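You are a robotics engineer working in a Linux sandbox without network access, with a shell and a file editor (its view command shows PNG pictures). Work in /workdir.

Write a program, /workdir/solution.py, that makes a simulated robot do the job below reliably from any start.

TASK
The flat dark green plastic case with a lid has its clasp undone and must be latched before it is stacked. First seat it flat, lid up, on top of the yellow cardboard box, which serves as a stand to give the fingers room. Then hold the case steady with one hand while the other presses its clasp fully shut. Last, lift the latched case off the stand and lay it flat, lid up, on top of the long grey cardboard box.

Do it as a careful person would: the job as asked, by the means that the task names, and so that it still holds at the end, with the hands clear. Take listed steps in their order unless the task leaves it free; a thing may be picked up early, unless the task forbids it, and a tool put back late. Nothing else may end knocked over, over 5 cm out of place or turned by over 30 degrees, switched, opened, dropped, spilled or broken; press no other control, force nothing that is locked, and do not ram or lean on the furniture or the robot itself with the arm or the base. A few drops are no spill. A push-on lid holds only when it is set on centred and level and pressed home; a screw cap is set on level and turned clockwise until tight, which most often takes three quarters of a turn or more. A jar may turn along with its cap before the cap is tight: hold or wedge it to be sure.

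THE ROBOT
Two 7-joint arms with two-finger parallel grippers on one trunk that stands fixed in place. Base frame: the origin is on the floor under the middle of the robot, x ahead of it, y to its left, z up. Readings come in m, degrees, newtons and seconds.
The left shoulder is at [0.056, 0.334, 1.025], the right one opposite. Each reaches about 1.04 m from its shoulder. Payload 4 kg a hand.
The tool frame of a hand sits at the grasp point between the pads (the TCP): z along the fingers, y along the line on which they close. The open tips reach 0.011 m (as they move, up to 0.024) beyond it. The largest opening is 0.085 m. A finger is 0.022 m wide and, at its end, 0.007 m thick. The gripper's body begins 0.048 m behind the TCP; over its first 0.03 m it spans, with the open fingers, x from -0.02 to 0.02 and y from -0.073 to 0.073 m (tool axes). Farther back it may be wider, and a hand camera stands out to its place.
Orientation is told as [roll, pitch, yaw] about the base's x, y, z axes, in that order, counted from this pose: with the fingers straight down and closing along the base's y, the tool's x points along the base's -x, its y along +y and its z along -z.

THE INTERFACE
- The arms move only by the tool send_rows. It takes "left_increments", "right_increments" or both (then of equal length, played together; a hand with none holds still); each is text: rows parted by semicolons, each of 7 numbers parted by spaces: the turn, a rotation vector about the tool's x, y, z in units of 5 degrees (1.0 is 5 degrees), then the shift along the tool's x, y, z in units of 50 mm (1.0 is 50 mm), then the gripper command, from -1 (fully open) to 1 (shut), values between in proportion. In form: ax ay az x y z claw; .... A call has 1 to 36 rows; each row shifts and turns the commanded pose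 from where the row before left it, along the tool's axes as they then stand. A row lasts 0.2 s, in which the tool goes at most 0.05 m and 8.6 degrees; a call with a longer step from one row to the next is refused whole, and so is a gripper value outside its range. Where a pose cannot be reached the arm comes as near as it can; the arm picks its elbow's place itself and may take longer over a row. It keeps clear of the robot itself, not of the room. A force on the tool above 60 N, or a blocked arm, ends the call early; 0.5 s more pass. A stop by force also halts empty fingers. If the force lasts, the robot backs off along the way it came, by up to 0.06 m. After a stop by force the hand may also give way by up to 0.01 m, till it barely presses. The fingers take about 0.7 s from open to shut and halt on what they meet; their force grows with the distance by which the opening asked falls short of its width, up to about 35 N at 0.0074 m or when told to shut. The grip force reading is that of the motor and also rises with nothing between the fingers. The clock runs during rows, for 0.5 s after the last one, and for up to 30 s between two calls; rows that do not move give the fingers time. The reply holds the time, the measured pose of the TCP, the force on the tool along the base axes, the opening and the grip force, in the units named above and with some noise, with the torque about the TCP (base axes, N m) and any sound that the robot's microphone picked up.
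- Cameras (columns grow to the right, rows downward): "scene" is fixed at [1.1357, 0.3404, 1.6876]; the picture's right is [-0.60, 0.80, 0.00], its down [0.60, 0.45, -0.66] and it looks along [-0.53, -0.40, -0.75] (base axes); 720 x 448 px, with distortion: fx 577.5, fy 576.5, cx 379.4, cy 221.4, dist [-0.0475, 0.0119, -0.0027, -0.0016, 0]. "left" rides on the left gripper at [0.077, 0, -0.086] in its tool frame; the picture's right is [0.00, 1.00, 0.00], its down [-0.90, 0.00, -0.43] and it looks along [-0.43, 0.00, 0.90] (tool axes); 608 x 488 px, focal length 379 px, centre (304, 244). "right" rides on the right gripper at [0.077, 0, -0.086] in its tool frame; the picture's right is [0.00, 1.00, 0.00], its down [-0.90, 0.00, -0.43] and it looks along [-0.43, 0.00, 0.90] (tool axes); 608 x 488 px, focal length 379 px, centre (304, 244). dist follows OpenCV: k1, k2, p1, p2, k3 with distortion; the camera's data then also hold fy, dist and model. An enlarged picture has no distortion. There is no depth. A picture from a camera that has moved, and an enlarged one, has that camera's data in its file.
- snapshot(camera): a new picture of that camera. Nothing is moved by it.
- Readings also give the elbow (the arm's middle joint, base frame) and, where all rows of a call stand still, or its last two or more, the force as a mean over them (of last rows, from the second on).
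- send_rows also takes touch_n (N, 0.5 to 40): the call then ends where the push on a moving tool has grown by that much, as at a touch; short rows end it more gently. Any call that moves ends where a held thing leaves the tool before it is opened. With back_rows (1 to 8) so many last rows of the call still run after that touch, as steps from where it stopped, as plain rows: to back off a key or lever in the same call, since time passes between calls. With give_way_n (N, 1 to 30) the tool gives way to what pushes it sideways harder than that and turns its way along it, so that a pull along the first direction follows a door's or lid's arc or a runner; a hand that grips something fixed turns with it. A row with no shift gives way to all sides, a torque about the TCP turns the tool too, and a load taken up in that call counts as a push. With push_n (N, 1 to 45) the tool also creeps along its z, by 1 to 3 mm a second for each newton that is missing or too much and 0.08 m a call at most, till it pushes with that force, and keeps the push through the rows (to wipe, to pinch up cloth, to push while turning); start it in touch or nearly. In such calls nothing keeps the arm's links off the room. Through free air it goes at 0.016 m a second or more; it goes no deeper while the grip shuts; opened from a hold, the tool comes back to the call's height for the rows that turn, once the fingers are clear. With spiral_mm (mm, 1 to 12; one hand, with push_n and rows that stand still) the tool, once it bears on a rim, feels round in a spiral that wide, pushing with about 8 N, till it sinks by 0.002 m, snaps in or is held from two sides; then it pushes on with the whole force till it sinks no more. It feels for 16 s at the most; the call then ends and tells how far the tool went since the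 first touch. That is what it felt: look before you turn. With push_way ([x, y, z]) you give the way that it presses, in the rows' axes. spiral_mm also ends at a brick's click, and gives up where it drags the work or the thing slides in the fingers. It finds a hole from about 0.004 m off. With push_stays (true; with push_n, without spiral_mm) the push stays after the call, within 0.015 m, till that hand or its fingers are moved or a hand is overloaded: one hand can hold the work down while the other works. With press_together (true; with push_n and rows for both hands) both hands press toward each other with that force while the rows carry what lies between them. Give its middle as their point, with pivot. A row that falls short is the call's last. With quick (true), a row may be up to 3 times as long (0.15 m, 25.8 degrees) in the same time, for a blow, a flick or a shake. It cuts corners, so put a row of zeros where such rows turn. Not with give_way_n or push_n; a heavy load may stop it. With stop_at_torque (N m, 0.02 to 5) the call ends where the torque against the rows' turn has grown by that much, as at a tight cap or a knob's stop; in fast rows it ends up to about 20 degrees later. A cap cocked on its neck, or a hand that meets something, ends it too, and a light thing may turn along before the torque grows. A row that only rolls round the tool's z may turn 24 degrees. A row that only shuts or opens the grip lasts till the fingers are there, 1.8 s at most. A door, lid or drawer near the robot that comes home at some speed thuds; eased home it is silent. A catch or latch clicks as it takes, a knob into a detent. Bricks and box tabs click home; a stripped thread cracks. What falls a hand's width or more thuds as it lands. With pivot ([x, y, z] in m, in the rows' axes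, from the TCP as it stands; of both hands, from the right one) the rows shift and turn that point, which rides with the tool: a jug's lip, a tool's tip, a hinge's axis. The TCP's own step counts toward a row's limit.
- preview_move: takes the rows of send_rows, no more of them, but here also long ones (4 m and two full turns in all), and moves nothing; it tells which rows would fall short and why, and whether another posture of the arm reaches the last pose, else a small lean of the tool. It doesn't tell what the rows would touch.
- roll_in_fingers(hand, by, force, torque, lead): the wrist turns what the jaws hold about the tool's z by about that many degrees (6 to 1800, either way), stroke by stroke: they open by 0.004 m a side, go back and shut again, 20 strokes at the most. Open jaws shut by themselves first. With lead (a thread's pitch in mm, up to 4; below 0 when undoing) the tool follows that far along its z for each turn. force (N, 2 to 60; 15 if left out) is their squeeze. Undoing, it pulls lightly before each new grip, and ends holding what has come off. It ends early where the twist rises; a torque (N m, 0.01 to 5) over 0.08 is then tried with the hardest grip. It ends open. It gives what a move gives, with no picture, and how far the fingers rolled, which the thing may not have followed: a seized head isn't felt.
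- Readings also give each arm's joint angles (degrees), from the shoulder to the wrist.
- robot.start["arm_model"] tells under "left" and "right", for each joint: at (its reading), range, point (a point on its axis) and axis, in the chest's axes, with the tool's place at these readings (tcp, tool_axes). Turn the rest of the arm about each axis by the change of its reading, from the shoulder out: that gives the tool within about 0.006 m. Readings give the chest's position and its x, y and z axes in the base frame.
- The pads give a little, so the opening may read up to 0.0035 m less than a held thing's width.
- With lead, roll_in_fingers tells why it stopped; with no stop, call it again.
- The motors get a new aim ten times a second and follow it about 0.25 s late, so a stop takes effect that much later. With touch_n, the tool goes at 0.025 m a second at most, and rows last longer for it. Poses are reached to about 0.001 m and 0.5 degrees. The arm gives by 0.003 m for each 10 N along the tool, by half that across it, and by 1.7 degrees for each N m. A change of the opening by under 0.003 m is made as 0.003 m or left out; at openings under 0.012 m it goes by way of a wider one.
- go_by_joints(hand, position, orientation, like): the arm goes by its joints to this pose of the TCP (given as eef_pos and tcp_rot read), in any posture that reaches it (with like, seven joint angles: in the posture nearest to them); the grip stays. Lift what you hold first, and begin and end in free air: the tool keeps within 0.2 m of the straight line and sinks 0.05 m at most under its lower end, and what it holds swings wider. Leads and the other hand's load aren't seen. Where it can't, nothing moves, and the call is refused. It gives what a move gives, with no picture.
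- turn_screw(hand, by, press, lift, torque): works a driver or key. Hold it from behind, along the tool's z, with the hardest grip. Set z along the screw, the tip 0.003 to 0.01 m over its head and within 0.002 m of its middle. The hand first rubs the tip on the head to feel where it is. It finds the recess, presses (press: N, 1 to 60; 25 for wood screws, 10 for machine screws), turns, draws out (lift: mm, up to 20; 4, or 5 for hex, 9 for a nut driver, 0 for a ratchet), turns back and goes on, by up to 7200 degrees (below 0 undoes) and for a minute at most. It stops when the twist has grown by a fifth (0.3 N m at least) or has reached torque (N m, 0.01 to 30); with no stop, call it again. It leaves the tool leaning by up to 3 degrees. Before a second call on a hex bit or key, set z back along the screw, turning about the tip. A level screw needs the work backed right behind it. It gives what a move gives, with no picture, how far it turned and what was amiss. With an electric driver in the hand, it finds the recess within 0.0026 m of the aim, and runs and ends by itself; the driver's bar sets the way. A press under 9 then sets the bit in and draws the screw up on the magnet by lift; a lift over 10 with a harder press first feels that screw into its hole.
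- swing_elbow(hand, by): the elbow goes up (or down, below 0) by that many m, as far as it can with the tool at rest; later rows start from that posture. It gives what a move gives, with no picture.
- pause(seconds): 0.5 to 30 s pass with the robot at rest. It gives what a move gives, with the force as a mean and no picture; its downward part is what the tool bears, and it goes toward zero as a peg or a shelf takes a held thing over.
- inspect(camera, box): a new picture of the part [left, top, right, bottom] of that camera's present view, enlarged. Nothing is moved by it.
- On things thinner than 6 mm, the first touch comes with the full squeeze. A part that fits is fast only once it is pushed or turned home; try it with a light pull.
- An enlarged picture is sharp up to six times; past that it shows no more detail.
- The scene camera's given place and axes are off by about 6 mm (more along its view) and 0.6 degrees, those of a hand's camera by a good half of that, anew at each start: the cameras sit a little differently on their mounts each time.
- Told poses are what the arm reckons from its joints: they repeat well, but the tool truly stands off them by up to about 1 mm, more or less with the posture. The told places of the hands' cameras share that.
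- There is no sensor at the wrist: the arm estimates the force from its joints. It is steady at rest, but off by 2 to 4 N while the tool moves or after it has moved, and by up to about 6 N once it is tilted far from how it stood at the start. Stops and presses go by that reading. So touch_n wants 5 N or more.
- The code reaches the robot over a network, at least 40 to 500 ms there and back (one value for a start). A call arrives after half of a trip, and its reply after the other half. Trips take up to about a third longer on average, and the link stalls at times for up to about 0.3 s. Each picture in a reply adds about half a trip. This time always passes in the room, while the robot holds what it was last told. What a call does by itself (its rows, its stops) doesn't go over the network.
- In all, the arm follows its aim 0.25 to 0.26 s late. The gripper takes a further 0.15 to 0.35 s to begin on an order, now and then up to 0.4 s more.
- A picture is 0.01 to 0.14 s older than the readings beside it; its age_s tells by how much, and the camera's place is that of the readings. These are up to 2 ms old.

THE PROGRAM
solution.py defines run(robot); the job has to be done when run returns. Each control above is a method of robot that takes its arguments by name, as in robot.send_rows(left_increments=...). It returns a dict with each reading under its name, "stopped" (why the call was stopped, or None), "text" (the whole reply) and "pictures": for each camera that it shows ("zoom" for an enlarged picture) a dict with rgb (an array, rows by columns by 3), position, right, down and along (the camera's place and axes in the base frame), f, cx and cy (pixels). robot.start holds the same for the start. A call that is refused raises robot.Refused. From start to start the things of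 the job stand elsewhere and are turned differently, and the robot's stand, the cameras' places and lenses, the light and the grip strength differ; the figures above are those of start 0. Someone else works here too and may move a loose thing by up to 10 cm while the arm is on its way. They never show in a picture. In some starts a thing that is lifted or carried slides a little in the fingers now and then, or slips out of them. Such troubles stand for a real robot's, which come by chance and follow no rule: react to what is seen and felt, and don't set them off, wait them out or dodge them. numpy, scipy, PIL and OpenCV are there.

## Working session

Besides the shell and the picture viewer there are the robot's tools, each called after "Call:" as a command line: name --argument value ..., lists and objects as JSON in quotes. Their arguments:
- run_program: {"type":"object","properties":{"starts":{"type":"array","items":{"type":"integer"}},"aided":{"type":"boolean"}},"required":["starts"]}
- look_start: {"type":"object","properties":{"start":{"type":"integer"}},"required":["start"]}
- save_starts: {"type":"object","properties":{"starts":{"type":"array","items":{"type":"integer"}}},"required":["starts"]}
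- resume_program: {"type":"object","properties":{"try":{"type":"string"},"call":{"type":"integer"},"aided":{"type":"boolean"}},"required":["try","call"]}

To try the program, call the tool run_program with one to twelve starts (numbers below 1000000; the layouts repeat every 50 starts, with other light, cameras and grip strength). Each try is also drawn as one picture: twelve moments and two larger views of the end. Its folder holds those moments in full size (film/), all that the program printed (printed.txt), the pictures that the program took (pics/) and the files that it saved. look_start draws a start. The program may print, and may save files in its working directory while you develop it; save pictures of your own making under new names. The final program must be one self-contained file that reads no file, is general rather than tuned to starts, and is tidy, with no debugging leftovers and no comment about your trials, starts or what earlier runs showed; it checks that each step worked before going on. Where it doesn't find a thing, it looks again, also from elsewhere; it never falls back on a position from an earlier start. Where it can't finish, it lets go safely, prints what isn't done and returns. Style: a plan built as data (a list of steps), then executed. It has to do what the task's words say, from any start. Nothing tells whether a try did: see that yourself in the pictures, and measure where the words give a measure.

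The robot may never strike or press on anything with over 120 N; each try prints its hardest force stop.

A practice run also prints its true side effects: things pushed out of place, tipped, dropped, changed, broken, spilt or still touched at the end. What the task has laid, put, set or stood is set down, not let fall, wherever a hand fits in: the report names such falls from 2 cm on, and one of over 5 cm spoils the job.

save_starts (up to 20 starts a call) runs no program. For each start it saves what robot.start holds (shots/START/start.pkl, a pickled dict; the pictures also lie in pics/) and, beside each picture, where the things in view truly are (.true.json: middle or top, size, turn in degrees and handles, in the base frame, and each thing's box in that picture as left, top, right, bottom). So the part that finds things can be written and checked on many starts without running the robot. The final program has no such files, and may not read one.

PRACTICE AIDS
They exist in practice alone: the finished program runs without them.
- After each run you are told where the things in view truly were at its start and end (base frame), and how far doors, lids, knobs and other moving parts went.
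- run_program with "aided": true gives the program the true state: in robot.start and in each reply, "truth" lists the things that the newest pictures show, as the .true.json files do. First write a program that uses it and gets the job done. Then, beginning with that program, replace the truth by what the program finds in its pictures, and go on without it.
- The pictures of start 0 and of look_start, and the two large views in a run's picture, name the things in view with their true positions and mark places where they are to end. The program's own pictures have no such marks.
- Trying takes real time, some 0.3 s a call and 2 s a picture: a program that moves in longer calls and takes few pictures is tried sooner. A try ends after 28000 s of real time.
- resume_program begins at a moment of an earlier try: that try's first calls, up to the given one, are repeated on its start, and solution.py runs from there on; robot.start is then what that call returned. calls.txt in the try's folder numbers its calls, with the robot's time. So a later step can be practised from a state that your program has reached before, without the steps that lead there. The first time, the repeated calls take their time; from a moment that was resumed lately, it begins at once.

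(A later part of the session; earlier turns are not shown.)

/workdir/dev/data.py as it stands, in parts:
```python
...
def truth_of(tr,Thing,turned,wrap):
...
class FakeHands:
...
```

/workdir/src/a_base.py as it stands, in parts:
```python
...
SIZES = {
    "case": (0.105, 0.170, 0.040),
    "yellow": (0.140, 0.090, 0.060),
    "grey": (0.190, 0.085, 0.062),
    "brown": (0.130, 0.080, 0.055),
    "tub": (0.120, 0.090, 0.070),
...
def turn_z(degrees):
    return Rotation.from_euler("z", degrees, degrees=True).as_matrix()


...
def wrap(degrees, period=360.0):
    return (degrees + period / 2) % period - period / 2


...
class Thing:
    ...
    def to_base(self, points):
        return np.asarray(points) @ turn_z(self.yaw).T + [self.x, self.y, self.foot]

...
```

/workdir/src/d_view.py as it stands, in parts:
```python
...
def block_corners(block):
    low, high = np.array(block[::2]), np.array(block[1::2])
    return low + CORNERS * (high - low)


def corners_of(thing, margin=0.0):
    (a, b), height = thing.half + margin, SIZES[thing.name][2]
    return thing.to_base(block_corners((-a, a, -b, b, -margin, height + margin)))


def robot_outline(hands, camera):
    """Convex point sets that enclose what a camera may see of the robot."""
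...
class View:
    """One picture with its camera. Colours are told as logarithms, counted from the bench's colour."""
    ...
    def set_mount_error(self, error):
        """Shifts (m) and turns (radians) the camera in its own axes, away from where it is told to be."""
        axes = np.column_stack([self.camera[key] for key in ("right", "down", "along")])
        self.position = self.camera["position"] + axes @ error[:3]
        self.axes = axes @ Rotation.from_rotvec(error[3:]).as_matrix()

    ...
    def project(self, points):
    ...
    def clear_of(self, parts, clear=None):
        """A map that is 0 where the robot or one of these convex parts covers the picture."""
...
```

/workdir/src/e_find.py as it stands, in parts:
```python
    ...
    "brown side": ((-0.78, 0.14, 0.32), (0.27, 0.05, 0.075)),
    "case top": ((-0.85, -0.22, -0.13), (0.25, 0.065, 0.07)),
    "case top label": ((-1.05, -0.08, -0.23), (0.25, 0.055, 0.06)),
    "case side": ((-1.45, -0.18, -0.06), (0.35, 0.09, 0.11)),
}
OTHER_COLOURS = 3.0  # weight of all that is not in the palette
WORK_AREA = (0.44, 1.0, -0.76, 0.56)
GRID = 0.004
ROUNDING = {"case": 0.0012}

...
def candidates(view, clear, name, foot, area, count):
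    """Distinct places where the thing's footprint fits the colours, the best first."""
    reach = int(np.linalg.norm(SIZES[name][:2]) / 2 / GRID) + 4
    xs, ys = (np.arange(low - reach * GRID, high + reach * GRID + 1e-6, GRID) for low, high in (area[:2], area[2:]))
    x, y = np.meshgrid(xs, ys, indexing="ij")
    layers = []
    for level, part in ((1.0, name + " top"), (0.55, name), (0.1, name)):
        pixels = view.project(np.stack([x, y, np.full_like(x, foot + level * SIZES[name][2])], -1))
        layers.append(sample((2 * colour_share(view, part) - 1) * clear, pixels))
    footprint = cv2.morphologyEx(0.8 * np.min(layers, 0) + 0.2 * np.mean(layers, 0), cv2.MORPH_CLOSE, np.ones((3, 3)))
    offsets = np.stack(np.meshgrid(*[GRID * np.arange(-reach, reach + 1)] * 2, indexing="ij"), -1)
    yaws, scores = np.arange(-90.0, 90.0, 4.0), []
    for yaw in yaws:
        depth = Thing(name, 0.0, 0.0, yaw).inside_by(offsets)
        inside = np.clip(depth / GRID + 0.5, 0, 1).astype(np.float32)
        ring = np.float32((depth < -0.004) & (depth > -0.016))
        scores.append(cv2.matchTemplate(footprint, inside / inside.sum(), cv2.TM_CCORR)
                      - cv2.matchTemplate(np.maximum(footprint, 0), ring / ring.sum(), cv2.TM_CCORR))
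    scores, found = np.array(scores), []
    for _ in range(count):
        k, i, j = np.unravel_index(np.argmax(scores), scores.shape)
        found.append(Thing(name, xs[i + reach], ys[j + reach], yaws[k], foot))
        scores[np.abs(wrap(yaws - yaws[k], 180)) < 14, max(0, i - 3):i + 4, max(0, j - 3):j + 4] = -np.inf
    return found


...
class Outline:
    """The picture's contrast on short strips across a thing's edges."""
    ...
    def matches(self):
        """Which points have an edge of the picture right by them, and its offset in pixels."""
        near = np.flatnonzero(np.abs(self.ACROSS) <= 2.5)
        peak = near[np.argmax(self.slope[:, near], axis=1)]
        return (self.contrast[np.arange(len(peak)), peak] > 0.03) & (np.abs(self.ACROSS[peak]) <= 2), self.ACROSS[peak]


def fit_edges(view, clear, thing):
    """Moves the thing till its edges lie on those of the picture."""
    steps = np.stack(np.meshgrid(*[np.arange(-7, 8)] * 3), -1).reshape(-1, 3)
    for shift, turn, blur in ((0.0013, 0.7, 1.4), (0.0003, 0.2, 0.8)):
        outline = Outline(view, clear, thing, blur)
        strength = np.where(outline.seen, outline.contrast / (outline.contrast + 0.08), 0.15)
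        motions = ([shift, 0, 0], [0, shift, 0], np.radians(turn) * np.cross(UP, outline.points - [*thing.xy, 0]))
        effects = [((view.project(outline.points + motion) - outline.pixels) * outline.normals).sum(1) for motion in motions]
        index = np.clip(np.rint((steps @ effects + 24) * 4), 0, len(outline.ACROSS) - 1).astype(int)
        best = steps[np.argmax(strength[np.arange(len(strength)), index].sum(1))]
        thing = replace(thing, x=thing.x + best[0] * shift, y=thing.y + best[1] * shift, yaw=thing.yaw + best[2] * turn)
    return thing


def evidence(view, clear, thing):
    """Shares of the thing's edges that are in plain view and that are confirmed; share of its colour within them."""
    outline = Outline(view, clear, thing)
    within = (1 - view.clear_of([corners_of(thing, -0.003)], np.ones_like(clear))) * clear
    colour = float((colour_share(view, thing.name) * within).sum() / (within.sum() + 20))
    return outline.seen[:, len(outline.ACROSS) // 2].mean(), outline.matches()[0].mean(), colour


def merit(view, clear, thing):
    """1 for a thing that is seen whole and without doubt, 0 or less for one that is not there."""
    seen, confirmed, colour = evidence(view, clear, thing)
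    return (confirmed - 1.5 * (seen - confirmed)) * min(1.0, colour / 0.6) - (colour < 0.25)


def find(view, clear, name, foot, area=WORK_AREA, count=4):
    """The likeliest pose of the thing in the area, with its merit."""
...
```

View /workdir/dev/a.png

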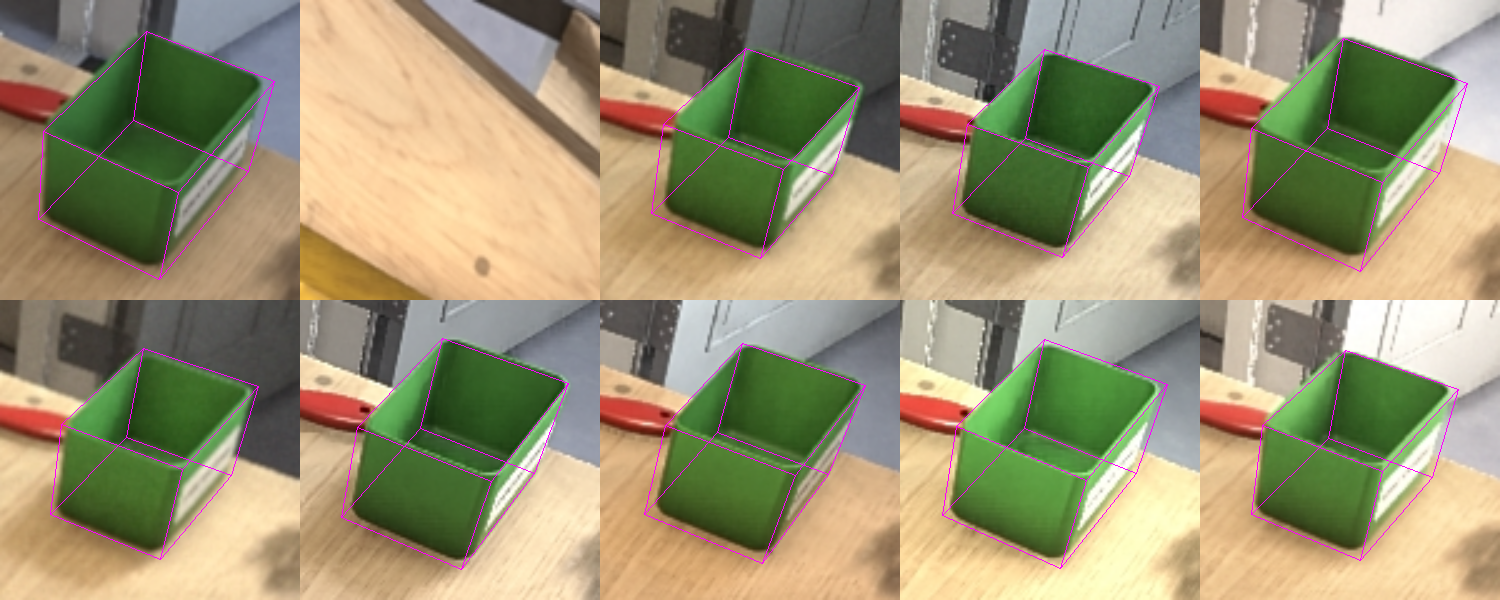

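```bash
cd /workdir && python - <<'E'
s=open('src/e_find.py').read()
s=s.replace('''    "case top": ((-0.85, -0.22, -0.13), (0.25, 0.065, 0.07)),
    "case top label": ((-1.05, -0.08, -0.23), (0.25, 0.055, 0.06)),
    "case side": ((-1.45, -0.18, -0.06), (0.35, 0.09, 0.11)),
''','''    "case top green": ((-0.85, -0.23, -0.13), (0.25, 0.06, 0.075)),
    "case top label": ((-1.05, -0.08, -0.22), (0.25, 0.05, 0.07)),
    "case side": ((-1.45, -0.18, -0.04), (0.35, 0.09, 0.11)),
    "tub top": ((-1.00, -0.63, 0.22), (0.35, 0.12, 0.16)),
''')
s=s.replace('WORK_AREA = (0.44, 1.0, -0.76, 0.56)','WORK_AREA = (0.44, 1.0, -0.86, 0.56)')
s=s.replace('ROUNDING = {"case": 0.0012}','ROUNDING = {"case": 0.0012, "tub": 0.002}')
s=s.replace('''        scores[np.abs(wrap(yaws - yaws[k], 180)) < 14, max(0, i - 3):i + 4, max(0, j - 3):j + 4] = -np.inf''',
'''        scores[np.abs(wrap(yaws - yaws[k], 180)) < 14, max(0, i - 12):i + 13, max(0, j - 12):j + 13] = -np.inf''')
s=s.replace('''.sum(1))]
        thing = replace''','''.sum(1) - 0.03 * np.abs(steps).sum(1))]
        thing = replace''')
open('src/e_find.py','w').write(s)
E
cat > dev/s8.py <<'E'
import sys,time; sys.path.insert(0,'dev')
exec(''.join(open('src/'+f).read() for f in('a_base.py','b_motion.py','d_view.py','e_find.py')))
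from data import *
from multiprocessing import Pool
cv2.setNumThreads(1); np.set_printoptions(suppress=True,precision=2,linewidth=220)
CLASP_BLOCK=(-0.078,-0.05,-0.016,0.016,0.015,0.042)
def hiders(v,name,T):
    me=T[name]; out=[]
    for n,o in T.items():
        if n==name or n not in SIZES: continue
        if o.foot>me.top-0.01 or (o.top>me.foot+0.01 and np.linalg.norm(o.xy-v.position[:2])<np.linalg.norm(me.xy-v.position[:2])):
            out.append(corners_of(o,0.003))
            if n=='case': out.append(o.to_base(block_corners(CLASP_BLOCK)))
    return v.clear_of(out)
def one(f):
    name=f.split('/')[-2]; L=pickle.load(open(f,'rb')); T={}; out=[]
    for l in L[::-1]: T.update(truth_of(l['truth'],Thing,turned,wrap))
    for l in L[1:]:
        T.update(truth_of(l['truth'],Thing,turned,wrap))
        if 'left' not in l['pictures']: continue
        v=View(l['pictures']['left'],robot_outline(FakeHands(l['reading'],tool_axes),'left'))
        for n in SIZES:
            if n not in T: continue
            cl=hiders(v,n,T); t=T[n]; seen=evidence(v,cl,t)[0]
            if seen<0.1: continue
            t0=time.time(); tr=fit_edges(v,cl,t); ev=evidence(v,cl,tr); t1=time.time()
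            e,m=find(v,cl,n,t.foot,(t.x-.11,t.x+.11,t.y-.11,t.y+.11),6)
            d=lambda e:(np.linalg.norm(e.xy-t.xy)*1e3,abs(wrap(e.yaw-t.yaw,180)))
            out.append((name,l['tag'],n,seen,*d(tr),*ev,merit(v,cl,tr),*d(e),*evidence(v,cl,e),m,t1-t0,time.time()-t1))
    return out
if __name__=='__main__':
    R=sum(Pool(2).map(one,[f for f in sorted(glob.glob('/workdir/runs/01[2345]_*/looks.pkl')) if '014_start13' not in f],1),[])
    pickle.dump(R,open('dev/s8.pkl','wb'))
E
time python dev/s8.py; cat > dev/s9.py <<'E'
import pickle,numpy as np,collections
np.set_printoptions(suppress=True,precision=2,linewidth=220)
R=pickle.load(open('dev/s8.pkl','rb')); G=collections.defaultdict(list)
for r in R: G[r[2],r[1]].append(r[3:])
for k in sorted(G):
    a=np.array(G[k]); 
    if len(a)<5: continue
    ok=(a[:,7]<10)&(a[:,8]<4); ag=a[:,4]/a[:,3].clip(.01)
    print(f'{k[0]:6} {k[1]:14} n{len(a):3} seen {a[:,3].min():.2f}/{np.median(a[:,3]):.2f} agree {ag.min():.2f}/{np.median(ag):.2f} col {a[:,5].min():.2f} trackerr {a[:,1].max():4.1f} {a[:,2].max():3.1f} merit {a[:,6].min():5.2f}/{np.median(a[:,6]):.2f} | wrong {(~ok).sum()} maxmerit {a[~ok,12].max(initial=-9):.2f}')
a=np.array([r[3:] for r in R]); print(a[:,13].mean(),a[:,14].mean())
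E
python dev/s9.py
```

```text
brown  calA           n 19 seen 0.42/0.53 agree 0.97/1.01 col 0.34 trackerr  7.4 0.7 merit  0.35/0.52 | wrong 3 maxmerit -0.60
brown  calB           n 19 seen 0.54/0.61 agree 0.97/1.00 col 0.27 trackerr  5.8 0.7 merit  0.27/0.61 | wrong 2 maxmerit 0.02
brown  calC           n 19 seen 0.55/0.58 agree 0.92/0.94 col 0.67 trackerr  6.1 0.7 merit  0.45/0.50 | wrong 3 maxmerit -0.07
brown  case           n 35 seen 0.55/0.63 agree 0.93/0.96 col 0.70 trackerr  7.3 1.0 merit  0.48/0.57 | wrong 3 maxmerit -0.27
brown  pick-above     n 16 seen 0.55/0.63 agree 0.93/0.96 col 0.78 trackerr  6.9 1.0 merit  0.50/0.58 | wrong 0 maxmerit -9.00
brown  pick-before    n 16 seen 0.55/0.64 agree 0.94/0.96 col 0.77 trackerr  6.7 1.0 merit  0.48/0.57 | wrong 0 maxmerit -9.00
brown  pick-gripped   n 16 seen 0.48/0.56 agree 0.89/0.98 col 0.76 trackerr  6.7 1.2 merit  0.43/0.53 | wrong 0 maxmerit -9.00
brown  pressed        n 10 seen 0.19/0.24 agree 0.65/0.95 col 0.64 trackerr  9.8 1.2 merit  0.04/0.21 | wrong 5 maxmerit 0.30
brown  survey         n 34 seen 0.15/0.48 agree 0.90/1.00 col 0.67 trackerr  8.7 3.5 merit  0.14/0.49 | wrong 13 maxmerit 0.46
brown  yellow-down    n  6 seen 0.08/0.34 agree 0.84/1.00 col 0.92 trackerr  6.9 0.9 merit  0.10/0.24 | wrong 1 maxmerit 0.22
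brown  yellow-free    n  6 seen 0.08/0.34 agree 0.88/1.00 col 0.93 trackerr  6.9 0.4 merit  0.09/0.26 | wrong 3 maxmerit 0.26
brown  yellow-lifted  n 16 seen 0.74/0.75 agree 0.89/0.94 col 0.89 trackerr  6.3 1.0 merit  0.55/0.65 | wrong 0 maxmerit -9.00
brown  yellow-over    n 12 seen 0.08/0.34 agree 0.50/1.00 col 0.72 trackerr  7.1 2.1 merit -0.03/0.26 | wrong 6 maxmerit 0.30
brown  yellow-target  n  7 seen 0.20/0.22 agree 0.68/1.00 col 0.81 trackerr  7.8 1.5 merit  0.04/0.20 | wrong 6 maxmerit 0.33
case   calA           n 19 seen 1.00/1.00 agree 0.75/0.92 col 0.88 trackerr  5.9 1.1 merit  0.38/0.80 | wrong 0 maxmerit -9.00
case   calB           n 19 seen 1.00/1.00 agree 0.66/0.88 col 0.95 trackerr  6.6 0.7 merit  0.14/0.70 | wrong 0 maxmerit -9.00
case   calC           n 19 seen 1.00/1.00 agree 0.64/0.92 col 0.91 trackerr  8.1 2.1 merit  0.10/0.81 | wrong 0 maxmerit -9.00
case   case           n 35 seen 1.00/1.00 agree 0.84/0.95 col 0.78 trackerr  7.4 0.7 merit  0.61/0.86 | wrong 0 maxmerit -9.00
case   grey-down      n 12 seen 0.76/0.81 agree 0.69/0.93 col 0.89 trackerr  6.3 1.1 merit  0.18/0.67 | wrong 0 maxmerit -9.00
case   grey-free      n 12 seen 1.00/1.00 agree 0.77/0.94 col 0.89 trackerr  6.2 1.2 merit  0.43/0.86 | wrong 0 maxmerit -9.00
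case   grey-lifted    n 13 seen 0.76/0.80 agree 0.62/0.93 col 0.95 trackerr  5.6 1.4 merit  0.04/0.64 | wrong 0 maxmerit -9.00
case   grey-over      n 24 seen 0.76/0.81 agree 0.57/0.86 col 0.88 trackerr 10.1 1.5 merit -0.06/0.54 | wrong 0 maxmerit -9.00
case   grey-target    n  5 seen 0.13/0.33 agree 0.83/1.00 col 0.51 trackerr  4.2 1.3 merit  0.14/0.28 | wrong 2 maxmerit 0.18
case   hold-above     n 13 seen 1.00/1.00 agree 0.61/0.93 col 0.93 trackerr  5.5 0.7 merit  0.02/0.83 | wrong 0 maxmerit -9.00
case   hold-before    n 13 seen 0.95/1.00 agree 0.50/0.93 col 0.92 trackerr  5.5 0.7 merit -0.25/0.82 | wrong 0 maxmerit -9.00
case   hold-gripped   n 13 seen 0.76/0.78 agree 0.64/0.89 col 0.93 trackerr  5.3 1.4 merit  0.08/0.59 | wrong 0 maxmerit -9.00
case   lift-above     n 13 seen 1.00/1.00 agree 0.64/0.93 col 0.93 trackerr  5.0 1.4 merit  0.11/0.83 | wrong 0 maxmerit -9.00
case   lift-before    n 13 seen 1.00/1.00 agree 0.65/0.94 col 0.93 trackerr  5.3 1.4 merit  0.13/0.84 | wrong 0 maxmerit -9.00
case   lift-gripped   n 13 seen 0.76/0.81 agree 0.60/0.95 col 0.93 trackerr  5.3 1.3 merit  0.00/0.70 | wrong 0 maxmerit -9.00
case   pick-above     n 16 seen 1.00/1.00 agree 0.82/0.94 col 0.90 trackerr  6.1 0.7 merit  0.56/0.86 | wrong 0 maxmerit -9.00
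case   pick-before    n 16 seen 1.00/1.00 agree 0.82/0.94 col 0.90 trackerr  6.0 0.7 merit  0.56/0.86 | wrong 0 maxmerit -9.00
case   pick-gripped   n 16 seen 0.78/0.81 agree 0.81/0.93 col 0.93 trackerr  5.5 0.8 merit  0.42/0.67 | wrong 0 maxmerit -9.00
case   press-above    n 13 seen 0.79/0.81 agree 0.57/0.83 col 0.92 trackerr  8.4 0.9 merit -0.06/0.48 | wrong 0 maxmerit -9.00
case   pressed        n 13 seen 0.79/0.81 agree 0.62/0.78 col 0.92 trackerr  8.5 1.2 merit  0.04/0.36 | wrong 0 maxmerit -9.00
case   pressed-eye    n 13 seen 0.76/0.78 agree 0.56/0.94 col 0.93 trackerr  5.3 1.2 merit -0.08/0.67 | wrong 0 maxmerit -9.00
case   pressed-free   n 13 seen 1.00/1.00 agree 0.60/0.93 col 0.92 trackerr  5.1 1.4 merit -0.00/0.82 | wrong 0 maxmerit -9.00
case   survey         n 35 seen 0.35/0.65 agree 0.81/0.92 col 0.82 trackerr 10.0 0.9 merit  0.27/0.50 | wrong 2 maxmerit 0.34
case   yellow-down    n 16 seen 0.79/0.80 agree 0.61/0.92 col 0.90 trackerr  5.9 0.8 merit  0.01/0.64 | wrong 0 maxmerit -9.00
case   yellow-free    n 16 seen 1.00/1.00 agree 0.62/0.93 col 0.93 trackerr  5.5 0.7 merit  0.05/0.83 | wrong 0 maxmerit -9.00
case   yellow-lifted  n 16 seen 0.78/0.80 agree 0.66/0.88 col 0.94 trackerr  7.1 0.7 merit  0.11/0.56 | wrong 0 maxmerit -9.00
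case   yellow-over    n 32 seen 0.78/0.80 agree 0.69/0.90 col 0.90 trackerr  5.8 1.1 merit  0.19/0.60 | wrong 0 maxmerit -9.00
case   yellow-target  n 13 seen 0.10/0.32 agree 0.90/0.98 col 0.63 trackerr 12.3 0.8 merit  0.10/0.26 | wrong 3 maxmerit 0.33
grey   calA           n 12 seen 0.17/0.97 agree 0.95/0.99 col 0.78 trackerr 12.0 1.4 merit  0.15/0.90 | wrong 3 maxmerit 0.78
grey   calB           n  9 seen 0.10/0.26 agree 0.97/1.02 col 0.90 trackerr 11.8 2.1 merit  0.13/0.27 | wrong 6 maxmerit 0.32
grey   calC           n  8 seen 0.56/0.66 agree 0.67/0.97 col 0.89 trackerr 15.8 5.5 merit  0.10/0.60 | wrong 5 maxmerit 0.61
grey   case           n 35 seen 0.66/1.00 agree 0.91/0.99 col 0.67 trackerr 12.6 1.4 merit  0.70/0.92 | wrong 8 maxmerit 0.89
grey   grey-down      n 12 seen 0.35/0.45 agree 0.91/0.99 col 0.81 trackerr  6.7 0.8 merit  0.33/0.42 | wrong 4 maxmerit 0.02
grey   grey-free      n 12 seen 0.35/0.44 agree 0.92/0.99 col 0.81 trackerr  6.5 0.9 merit  0.33/0.42 | wrong 1 maxmerit 0.04
grey   grey-lifted    n 13 seen 0.20/0.38 agree 0.87/1.01 col 0.93 trackerr  8.9 0.9 merit  0.23/0.40 | wrong 0 maxmerit -9.00
grey   grey-over      n 24 seen 0.36/0.51 agree 0.91/1.00 col 0.76 trackerr  6.8 1.4 merit  0.37/0.48 | wrong 1 maxmerit 0.06
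grey   grey-target    n 32 seen 0.50/1.00 agree 0.83/0.98 col 0.88 trackerr  6.3 1.1 merit  0.33/0.94 | wrong 0 maxmerit -9.00
grey   hold-above     n 13 seen 0.28/0.79 agree 0.92/1.00 col 0.88 trackerr  6.6 0.9 merit  0.27/0.78 | wrong 0 maxmerit -9.00
grey   hold-before    n 13 seen 0.73/0.79 agree 0.87/0.99 col 0.92 trackerr  6.6 1.1 merit  0.51/0.80 | wrong 0 maxmerit -9.00
grey   hold-gripped   n 13 seen 0.47/0.73 agree 0.91/1.01 col 0.90 trackerr  7.0 1.1 merit  0.48/0.71 | wrong 0 maxmerit -9.00
grey   lift-above     n 13 seen 0.73/0.80 agree 0.85/0.99 col 0.90 trackerr  7.2 0.9 merit  0.54/0.77 | wrong 0 maxmerit -9.00
grey   lift-before    n 13 seen 0.73/0.89 agree 0.90/0.98 col 0.89 trackerr  7.1 1.0 merit  0.67/0.82 | wrong 0 maxmerit -9.00
grey   lift-gripped   n 13 seen 0.50/0.80 agree 0.87/1.00 col 0.89 trackerr  7.2 0.9 merit  0.56/0.79 | wrong 0 maxmerit -9.00
grey   pick-above     n 16 seen 0.73/1.00 agree 0.92/0.99 col 0.84 trackerr 12.2 1.1 merit  0.72/0.93 | wrong 4 maxmerit 0.91
grey   pick-before    n 16 seen 0.78/1.00 agree 0.92/0.99 col 0.84 trackerr 12.2 1.2 merit  0.76/0.96 | wrong 3 maxmerit 0.91
grey   pick-gripped   n 16 seen 0.78/1.00 agree 0.92/0.99 col 0.84 trackerr 12.2 1.2 merit  0.76/0.96 | wrong 3 maxmerit 0.90
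grey   pressed        n  5 seen 0.12/0.30 agree 0.83/1.00 col 0.72 trackerr  8.7 0.7 merit  0.12/0.19 | wrong 1 maxmerit 0.09
grey   pressed-eye    n 13 seen 0.47/0.75 agree 0.82/1.00 col 0.89 trackerr  7.2 0.8 merit  0.38/0.68 | wrong 0 maxmerit -9.00
grey   pressed-free   n 13 seen 0.26/0.77 agree 0.84/1.00 col 0.87 trackerr  7.2 0.9 merit  0.15/0.77 | wrong 0 maxmerit -9.00
grey   survey         n 35 seen 0.88/1.00 agree 0.93/0.98 col 0.78 trackerr 10.9 1.4 merit  0.82/0.95 | wrong 5 maxmerit 0.91
grey   yellow-down    n 16 seen 0.73/1.00 agree 0.89/0.98 col 0.84 trackerr  6.6 0.9 merit  0.72/0.92 | wrong 0 maxmerit -9.00
grey   yellow-free    n 16 seen 0.73/1.00 agree 0.89/0.98 col 0.86 trackerr  6.6 1.1 merit  0.72/0.91 | wrong 0 maxmerit -9.00
grey   yellow-lifted  n 16 seen 0.80/1.00 agree 0.91/0.99 col 0.84 trackerr 12.3 1.1 merit  0.75/0.96 | wrong 3 maxmerit 0.90
grey   yellow-over    n 32 seen 0.34/0.71 agree 0.90/1.00 col 0.81 trackerr  8.7 1.4 merit  0.37/0.68 | wrong 2 maxmerit 0.20
grey   yellow-target  n 35 seen 0.96/1.00 agree 0.89/0.98 col 0.85 trackerr  7.8 1.1 merit  0.72/0.94 | wrong 0 maxmerit -9.00
tub    calC           n  8 seen 0.20/0.34 agree 0.54/0.99 col 0.77 trackerr 14.8 6.1 merit -0.05/0.36 | wrong 6 maxmerit 0.53
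tub    case           n 29 seen 0.18/0.40 agree 0.83/1.01 col 0.61 trackerr 15.8 6.3 merit  0.15/0.43 | wrong 29 maxmerit 0.44
tub    grey-down      n 11 seen 0.68/1.00 agree 0.80/0.90 col 0.78 trackerr  7.3 4.2 merit  0.51/0.67 | wrong 1 maxmerit 0.65
tub    grey-free      n 11 seen 0.80/1.00 agree 0.81/0.90 col 0.78 trackerr  7.4 4.2 merit  0.53/0.75 | wrong 3 maxmerit 0.74
tub    grey-lifted    n 11 seen 0.60/1.00 agree 0.83/0.93 col 0.75 trackerr 10.6 5.1 merit  0.56/0.79 | wrong 3 maxmerit 0.92
tub    grey-over      n 22 seen 0.36/1.00 agree 0.81/0.91 col 0.79 trackerr  7.3 4.6 merit  0.33/0.70 | wrong 1 maxmerit 0.75
tub    grey-target    n 30 seen 0.97/1.00 agree 0.80/0.92 col 0.79 trackerr 13.8 5.3 merit  0.49/0.79 | wrong 9 maxmerit 0.88
tub    hold-above     n 11 seen 0.59/1.00 agree 0.83/0.91 col 0.75 trackerr 10.9 3.5 merit  0.52/0.78 | wrong 1 maxmerit 0.76
tub    hold-before    n 11 seen 0.59/1.00 agree 0.82/0.92 col 0.75 trackerr 10.9 3.6 merit  0.48/0.79 | wrong 3 maxmerit 0.81
tub    hold-gripped   n 11 seen 0.59/1.00 agree 0.82/0.93 col 0.75 trackerr 10.9 3.5 merit  0.48/0.79 | wrong 2 maxmerit 0.82
tub    lift-above     n 11 seen 0.60/1.00 agree 0.83/0.93 col 0.75 trackerr 10.6 5.1 merit  0.51/0.80 | wrong 3 maxmerit 0.88
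tub    lift-before    n 11 seen 0.60/1.00 agree 0.83/0.93 col 0.75 trackerr 11.3 5.1 merit  0.58/0.79 | wrong 3 maxmerit 0.91
tub    lift-gripped   n 11 seen 0.60/1.00 agree 0.83/0.92 col 0.75 trackerr 10.6 5.1 merit  0.55/0.79 | wrong 3 maxmerit 0.88
tub    pick-above     n 11 seen 0.25/0.41 agree 0.78/1.01 col 0.70 trackerr 12.1 6.1 merit  0.19/0.42 | wrong 11 maxmerit 0.42
tub    pick-before    n 11 seen 0.25/0.40 agree 0.77/1.03 col 0.67 trackerr 12.4 6.3 merit  0.18/0.42 | wrong 10 maxmerit 0.43
tub    pick-gripped   n 11 seen 0.26/0.40 agree 0.77/1.01 col 0.67 trackerr 12.4 6.3 merit  0.18/0.40 | wrong 10 maxmerit 0.42
tub    pressed-eye    n 11 seen 0.61/1.00 agree 0.82/0.92 col 0.77 trackerr 11.0 5.3 merit  0.49/0.79 | wrong 4 maxmerit 0.87
tub    pressed-free   n 11 seen 0.61/1.00 agree 0.83/0.94 col 0.75 trackerr 11.0 5.3 merit  0.58/0.80 | wrong 3 maxmerit 0.89
tub    survey         n 30 seen 0.57/0.88 agree 0.73/0.92 col 0.75 trackerr 15.8 6.3 merit  0.29/0.64 | wrong 24 maxmerit 1.00
tub    yellow-down    n 11 seen 0.59/1.00 agree 0.82/0.91 col 0.75 trackerr 10.9 3.5 merit  0.52/0.78 | wrong 2 maxmerit 0.81
tub    yellow-free    n 11 seen 0.59/1.00 agree 0.83/0.94 col 0.75 trackerr 10.9 3.5 merit  0.50/0.79 | wrong 2 maxmerit 0.82
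tub    yellow-lifted  n 11 seen 0.25/0.40 agree 0.78/1.01 col 0.68 trackerr 12.4 6.3 merit  0.19/0.41 | wrong 10 maxmerit 0.39
tub    yellow-over    n 22 seen 0.59/1.00 agree 0.82/0.92 col 0.75 trackerr 10.9 3.6 merit  0.51/0.77 | wrong 5 maxmerit 0.83
tub    yellow-target  n 30 seen 0.59/1.00 agree 0.78/0.91 col 0.76 trackerr 15.6 6.1 merit  0.34/0.74 | wrong 13 maxmerit 0.84
yellow calA           n 19 seen 0.57/0.85 agree 0.80/0.99 col 0.84 trackerr  9.6 1.5 merit  0.50/0.80 | wrong 0 maxmerit -9.00
yellow calB           n 12 seen 0.40/0.98 agree 0.93/0.99 col 0.93 trackerr  7.7 1.4 merit  0.42/0.88 | wrong 0 maxmerit -9.00
yellow calC           n 17 seen 0.14/0.53 agree 0.92/1.00 col 0.79 trackerr 10.4 1.2 merit  0.15/0.58 | wrong 3 maxmerit 0.98
yellow case           n 35 seen 0.78/1.00 agree 0.95/0.99 col 0.90 trackerr  9.3 1.5 merit  0.78/0.94 | wrong 0 maxmerit -9.00
yellow grey-down      n  5 seen 0.12/0.29 agree 0.81/0.95 col 0.82 trackerr  5.1 1.2 merit  0.14/0.29 | wrong 2 maxmerit 0.29
yellow grey-free      n  5 seen 0.27/0.29 agree 0.82/0.94 col 0.84 trackerr  4.8 1.4 merit  0.15/0.32 | wrong 0 maxmerit -9.00
yellow grey-lifted    n 13 seen 0.29/0.55 agree 0.91/0.96 col 0.95 trackerr  6.7 1.0 merit  0.34/0.44 | wrong 6 maxmerit 0.15
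yellow grey-over      n 10 seen 0.10/0.29 agree 0.81/0.95 col 0.82 trackerr  4.6 2.1 merit  0.10/0.25 | wrong 3 maxmerit 0.28
yellow grey-target    n 11 seen 0.17/0.29 agree 0.90/0.99 col 0.95 trackerr  8.2 1.4 merit  0.12/0.30 | wrong 5 maxmerit 0.31
yellow hold-above     n 13 seen 0.14/0.35 agree 0.74/0.97 col 0.77 trackerr  6.7 4.9 merit  0.06/0.39 | wrong 2 maxmerit 0.18
yellow hold-before    n 13 seen 0.14/0.35 agree 0.75/0.98 col 0.77 trackerr  6.7 5.7 merit  0.06/0.37 | wrong 0 maxmerit -9.00
yellow hold-gripped   n 13 seen 0.14/0.35 agree 0.76/0.99 col 0.81 trackerr  6.9 4.4 merit  0.12/0.40 | wrong 0 maxmerit -9.00
yellow lift-above     n 12 seen 0.13/0.32 agree 0.88/0.99 col 0.84 trackerr  7.2 1.4 merit  0.13/0.36 | wrong 1 maxmerit 0.16
yellow lift-before    n 12 seen 0.13/0.32 agree 0.88/0.98 col 0.84 trackerr  7.2 1.4 merit  0.13/0.35 | wrong 1 maxmerit 0.11
yellow lift-gripped   n 12 seen 0.13/0.33 agree 0.86/1.00 col 0.84 trackerr  7.6 1.4 merit  0.12/0.35 | wrong 1 maxmerit 0.05
yellow pick-above     n 16 seen 0.59/0.81 agree 0.96/0.99 col 0.89 trackerr  9.8 1.4 merit  0.64/0.82 | wrong 0 maxmerit -9.00
yellow pick-before    n 16 seen 0.78/1.00 agree 0.96/0.98 col 0.90 trackerr  9.6 1.5 merit  0.74/0.95 | wrong 0 maxmerit -9.00
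yellow pick-gripped   n 16 seen 0.43/0.87 agree 0.97/1.00 col 0.90 trackerr  9.6 1.4 merit  0.43/0.87 | wrong 0 maxmerit -9.00
yellow press-above    n  7 seen 0.19/0.29 agree 0.93/1.01 col 0.42 trackerr  8.0 5.7 merit  0.18/0.27 | wrong 3 maxmerit 0.21
yellow pressed        n  7 seen 0.16/0.28 agree 0.94/1.04 col 0.33 trackerr  7.8 5.7 merit  0.13/0.23 | wrong 3 maxmerit 0.10
yellow pressed-eye    n 12 seen 0.13/0.33 agree 0.88/0.98 col 0.85 trackerr  7.1 2.7 merit  0.13/0.35 | wrong 0 maxmerit -9.00
yellow pressed-free   n 12 seen 0.13/0.32 agree 0.86/1.00 col 0.84 trackerr  7.3 1.6 merit  0.13/0.36 | wrong 1 maxmerit 0.14
yellow survey         n 35 seen 0.96/1.00 agree 0.88/0.97 col 0.94 trackerr  7.6 1.5 merit  0.71/0.93 | wrong 0 maxmerit -9.00
yellow yellow-down    n 16 seen 0.14/0.32 agree 0.78/1.03 col 0.85 trackerr  6.7 2.6 merit  0.08/0.36 | wrong 0 maxmerit -9.00
yellow yellow-free    n 16 seen 0.14/0.32 agree 0.83/1.02 col 0.84 trackerr  6.9 3.3 merit  0.10/0.37 | wrong 0 maxmerit -9.00
yellow yellow-lifted  n 14 seen 0.16/0.40 agree 0.94/1.02 col 0.89 trackerr 11.5 1.4 merit  0.18/0.46 | wrong 1 maxmerit 0.50
yellow yellow-over    n 32 seen 0.23/0.58 agree 0.92/0.98 col 0.94 trackerr  6.6 1.0 merit  0.24/0.56 | wrong 18 maxmerit 0.21
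yellow yellow-target  n 35 seen 0.41/1.00 agree 0.82/0.97 col 0.98 trackerr  6.7 0.8 merit  0.40/0.93 | wrong 0 maxmerit -9.00
0.06875657249283004 0.38976005645660494
real	8m46.561s
user	17m12.647s
sys	0m8.605s
```

```bash
cd /workdir && cat > dev/s10.py <<'E'
exec(open('dev/s8.py').read().split('def one')[0])
R=pickle.load(open('dev/s8.pkl','rb'))
import collections
G=collections.defaultdict(list)
for r in R:
    if r[2]=='case' and r[3]>.7: G[r[0]].append(r[7]/r[6])
print({k[1:]:(round(min(v),2),round(np.median(v),2)) for k,v in G.items()})
bad=sorted([r for r in R if r[2]=='case' and r[3]>.7],key=lambda r:r[7]/r[6]); ims=[]; done=set()
for r in bad:
    if r[0] in done: continue
    done.add(r[0]); L=pickle.load(open(f'runs/{r[0]}/looks.pkl','rb')); T={}
    for l in L:
        T.update(truth_of(l['truth'],Thing,turned,wrap))
        if l['tag']==r[1] and 'left' in l['pictures']: break
    v=View(l['pictures']['left'],robot_outline(FakeHands(l['reading'],tool_axes),'left')); t=fit_edges(v,v.clear,T['case']); o=Outline(v,v.clear,t); g,off=o.matches()
    c=o.pixels.mean(0).astype(int); im=cv2.warpAffine(v.rgb,np.float32([[2,0,300-2*c[0]+.5],[0,2,300-2*c[1]+.5]]),(600,600)); im=255*(im/255)**.7
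    for p,k in zip(o.pixels,g): cv2.circle(im,tuple(((p-c)*2+300.5).astype(int)),1,(0,255,255) if k else (255,0,0),-1)
    cv2.putText(im,r[0]+r[1],(5,15),0,.5,(0,0,255)); ims.append(im)
    if len(ims)==6: break
cv2.imwrite('dev/a.png',np.vstack([np.hstack(ims[:3]),np.hstack(ims[3:])]).astype(np.uint8)[:,:,::-1])
E
python dev/s10.py
```

```text
{'12_start0': (np.float64(0.78), np.float64(0.93)), '12_start1': (np.float64(0.86), np.float64(0.94)), '12_start2': (np.float64(0.79), np.float64(0.93)), '12_start3': (np.float64(0.7), np.float64(0.92)), '12_start4': (np.float64(0.88), np.float64(0.94)), '12_start5': (np.float64(0.86), np.float64(0.91)), '12_start6': (np.float64(0.61), np.float64(0.93)), '12_start7': (np.float64(0.91), np.float64(0.93)), '13_start10': (np.float64(0.64), np.float64(0.94)), '13_start11': (np.float64(0.5), np.float64(0.65)), '13_start52': (np.float64(0.78), np.float64(0.94)), '13_start54': (np.float64(0.78), np.float64(0.94)), '13_start55': (np.float64(0.57), np.float64(0.88)), '13_start57': (np.float64(0.84), np.float64(0.91)), '13_start8': (np.float64(0.57), np.float64(0.8)), '13_start9': (np.float64(0.81), np.float64(0.94)), '14_start12': (np.float64(0.78), np.float64(0.95)), '14_start14': (np.float64(0.76), np.float64(0.93)), '14_start15': (np.float64(0.95), np.float64(0.95)), '14_start16': (np.float64(0.94), np.float64(0.96)), '14_start17': (np.float64(0.92), np.float64(0.95)), '14_start18': (np.float64(0.78), np.float64(0.86)), '14_start19': (np.float64(0.9), np.float64(0.94)), '14_start3': (np.float64(0.84), np.float64(0.95)), '14_start7': (np.float64(0.89), np.float64(0.93)), '14_start8': (np.float64(0.74), np.float64(0.87)), '14_start9': (np.float64(0.89), np.float64(0.95)), '15_start13': (np.float64(0.84), np.float64(0.94)), '15_start14':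 (np.float64(0.66), np.float64(0.81)), '15_start16': (np.float64(0.79), np.float64(0.93)), '15_start17': (np.float64(0.88), np.float64(0.92)), '15_start22': (np.float64(0.86), np.float64(0.93)), '15_start25': (np.float64(0.82), np.float64(0.94)), '15_start28': (np.float64(0.64), np.float64(0.89)), '15_start3': (np.float64(0.8), np.float64(0.94))}
```

View /workdir/dev/a.png

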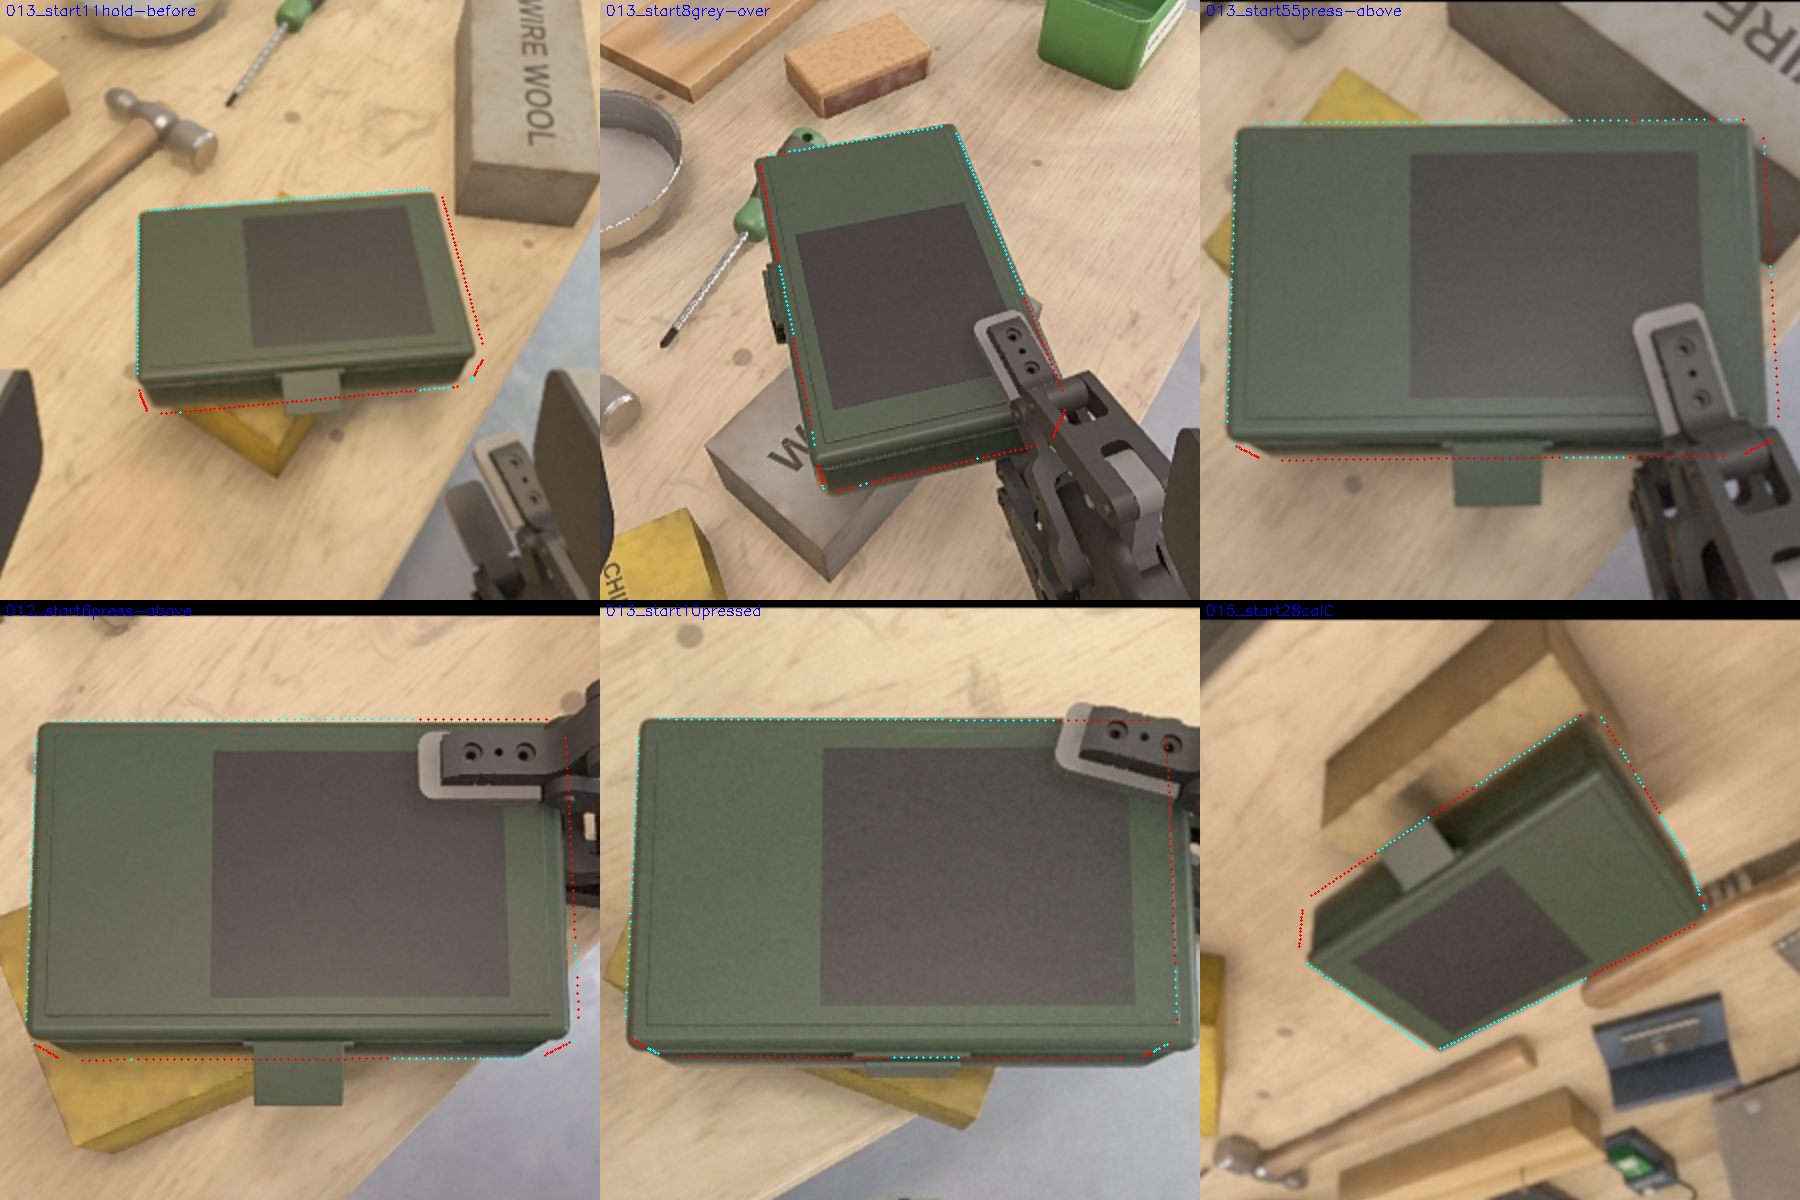

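```bash
cd /workdir && cat > dev/s11.py <<'E'
exec(open('dev/s8.py').read().split('def one')[0])
def match(o,tol):
    near=np.flatnonzero(np.abs(o.ACROSS)<=tol+.5); peak=near[np.argmax(o.slope[:,near],axis=1)]
    return (o.contrast[np.arange(len(peak)),peak]>0.03)&(np.abs(o.ACROSS[peak])<=tol),o.ACROSS[peak]
def one(f):
    name=f.split('/')[-2]; L=pickle.load(open(f,'rb')); T={}; S=[]
    for l in L[::-1]: T.update(truth_of(l['truth'],Thing,turned,wrap))
    for l in L[1:]:
        T.update(truth_of(l['truth'],Thing,turned,wrap))
        if 'left' not in l['pictures'] or l['tag'] not in('survey','calA','calB','calC','case','yellow-target','grey-target','yellow-free','grey-free','press-above','yellow-lifted'): continue
        v=View(l['pictures']['left'],robot_outline(FakeHands(l['reading'],tool_axes),'left'))
        for n in('case','yellow','grey','brown'):
            cl=hiders(v,n,T)
            if evidence(v,cl,T[n])[0]>.5 and not(n=='case' and ('lifted' in l['tag'] or 'target' in l['tag'] and name<'014')): S.append((v,cl,T[n]))
    m=np.zeros(6); sc=np.array([.003,.003,.006,.006,.006,.006])
    for it,tol in enumerate((4,3,2)):
        M=[]
        for v,cl,t in S:
            if t.name=='case': continue
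            v.set_mount_error(m); e=fit_edges(v,cl,t) if it==0 else t; o=Outline(v,cl,e); g,off=match(o,tol)
            own=(o.points[g]-[*e.xy,e.foot])@turn_z(e.yaw); M.append((v,t.to_base(own),(o.pixels+off[:,None]*o.normals)[g],o.normals[g]))
        def res(x):
            out=[x]
            for v,P,u,n in M: v.set_mount_error(x*sc); out.append(.3*np.arcsinh(2*((v.project(P)-u)*n).sum(1))/2)
            return np.concatenate(out)
        m=least_squares(res,m/sc).x*sc
    rows=[]
    for v,cl,t in S:
        v.set_mount_error(m); o=Outline(v,cl,t); g,off=match(o,5); own=(o.points-[*t.xy,t.foot])@turn_z(t.yaw)
        cen=v.project(t.to_base([0,0,SIZES[t.name][2]/2])); sg=np.sign(((o.pixels-cen)*o.normals).sum(1)); mm=off*sg*((o.points-v.position)@v.axes[:,2])/379*1e3
        H=SIZES[t.name][2]; lev=np.where(own[:,2]>H-.002,2,np.where(own[:,2]<.002,0,1)); rel=np.abs(own[:,:2])/t.half; ax=np.argmax(rel,1); side=np.sign(own[np.arange(len(ax)),ax])
        d=(v.position-o.points)@turn_z(t.yaw); el=np.degrees(np.arctan2(d[:,2],d[np.arange(len(ax)),ax]*side))
        for key in set(zip(lev,ax,side)):
            s=g&(lev==key[0])&(ax==key[1])&(side==key[2])
            if s.sum()>6: rows.append((t.name,*key,np.median(el[s]),np.median(mm[s])))
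    return name,m,rows
if __name__=='__main__':
    R=Pool(2).map(one,[f for f in sorted(glob.glob('/workdir/runs/01[2345]_*/looks.pkl')) if '014_start13' not in f],1)
    pickle.dump(R,open('dev/s11.pkl','wb'))
    for n,m,_ in R: print(n,m[:3]*1e3,np.degrees(m[3:]))
    import collections; G=collections.defaultdict(list)
    for _,_,rows in R:
        for n,lev,ax,side,el,mm in rows: G[n if n=='case' else 'box',int(lev),int(ax) if n=='case' and lev!=1 else 0,int(side) if n=='case' and lev!=1 else 0,int(el//25*25) if lev!=1 else 0].append(mm)
    for k in sorted(G):
        if len(G[k])>4: print(k,len(G[k]),np.percentile(G[k],[16,50,84]))
E
time python dev/s11.py
```

```text
012_start0 [-1.   -3.73  3.09] [ 0.16 -0.19  0.13]
012_start1 [-1.45  1.1  -1.9 ] [ 0.1  -0.22  0.22]
012_start2 [-2.35 -0.26 -3.46] [-0.02 -0.12 -0.15]
012_start3 [-1.74 -0.71 -4.39] [-0.03  0.08  0.4 ]
012_start4 [-1.93 -2.77  0.72] [-0.23  0.08 -0.31]
012_start5 [ 1.73 -2.29  0.49] [ 0.13 -0.42 -0.34]
012_start6 [ 0.46  1.87 -5.95] [-0.1  -0.12 -0.05]
012_start7 [ 4.24 -2.4   1.3 ] [-0.26 -0.04 -0.2 ]
013_start10 [-0.48 -3.21  6.54] [ 0.09 -0.02 -0.17]
013_start11 [ -1.9   -0.09 -10.77] [ 0.02  0.16 -0.18]
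013_start52 [ 1.41 -5.15  6.79] [-0.13 -0.22 -0.31]
013_start54 [-3.86 -0.24  4.5 ] [-0.    0.06 -0.08]
013_start55 [ 0.29 -1.25 -3.68] [0.   0.26 0.51]
013_start57 [ 3.65  0.35 -4.55] [-0.24 -0.16  0.01]
013_start8 [-0.05  1.53  5.15] [-0.24  0.08  0.26]
013_start9 [ 0.19 -2.14  0.82] [ 0.    0.21 -0.02]
014_start12 [ 1.23 -0.19  2.87] [-0.14  0.17  0.27]
014_start14 [ 1.61 -3.8   8.07] [-0.28 -0.3  -0.2 ]
014_start15 [-0.81  1.76  0.82] [-0.17  0.14 -0.03]
014_start16 [-0.98 -1.41  0.1 ] [-0.24  0.07  0.77]
014_start17 [1.52 1.38 0.48] [ 0.17  0.1  -0.29]
014_start18 [ 2.05 -3.72  8.1 ] [-0.05 -0.16  0.12]
014_start19 [-2.51  0.17  0.09] [0.05 0.02 0.21]
014_start3 [-3.19  0.21 -2.82] [0.02 0.27 0.28]
014_start7 [ 4.04 -2.28  2.07] [-0.23  0.01 -0.16]
014_start8 [-0.36  2.79  6.25] [-0.08  0.13  0.3 ]
014_start9 [ 0.02 -2.    2.17] [ 0.    0.27 -0.1 ]
015_start13 [ 1.55 -1.44 -0.3 ] [-0.34  0.22 -0.37]
015_start14 [ 1.13 -1.96  8.97] [-0.13 -0.19 -0.25]
015_start16 [1.31 0.91 1.28] [ 0.07 -0.06  0.92]
015_start17 [1.75 1.29 0.14] [ 0.17  0.08 -0.25]
015_start22 [3.78 1.89 1.49] [-0.14  0.02 -0.15]
015_start25 [-2.19 -1.06 -4.09] [-0.17  0.02 -0.07]
015_start28 [-3.69  3.62  0.16] [-0.19  0.21 -0.15]
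015_start3 [-2.39  0.4  -2.47] [0.08 0.16 0.38]
('box', 0, 0, 0, 25) 162 [-0.97 -0.48 -0.36]
('box', 0, 0, 0, 50) 294 [-0.76 -0.36  0.  ]
('box', 0, 0, 0, 75) 344 [-0.74  0.    0.36]
('box', 1, 0, 0, 0) 970 [-0.79 -0.01  0.68]
('box', 2, 0, 0, 25) 209 [-0.38  0.    0.41]
('box', 2, 0, 0, 50) 303 [-0.39  0.    0.41]
('box', 2, 0, 0, 75) 359 [-0.48  0.32  4.29]
('box', 2, 0, 0, 100) 307 [-0.58  0.    0.33]
('box', 2, 0, 0, 125) 334 [-0.75 -0.35  0.  ]
('box', 2, 0, 0, 150) 70 [-0.91 -0.44  0.  ]
('case', 0, 0, -1, 50) 63 [-0.54  0.    0.53]
('case', 0, 0, -1, 75) 99 [-0.63  0.    0.5 ]
('case', 0, 1, 1, 50) 10 [-2.02 -1.65 -0.58]
('case', 0, 1, 1, 75) 63 [-1.54 -1.05  0.7 ]
('case', 1, 0, 0, 0) 305 [-2.19 -1.26 -0.26]
('case', 2, 0, 1, 100) 115 [-0.29  0.    0.8 ]
('case', 2, 0, 1, 125) 50 [-0.86 -0.28  0.27]
('case', 2, 1, -1, 75) 11 [-0.35  1.3   2.18]
('case', 2, 1, -1, 100) 92 [-0.29  0.    0.56]
('case', 2, 1, -1, 125) 55 [-0.83 -0.28  0.29]
('case', 2, 1, 1, 75) 44 [0.43 0.94 1.66]
('case', 2, 1, 1, 100) 27 [-0.55  0.31  1.06]
real	0m55.316s
user	1m47.296s
sys	0m1.775s
```

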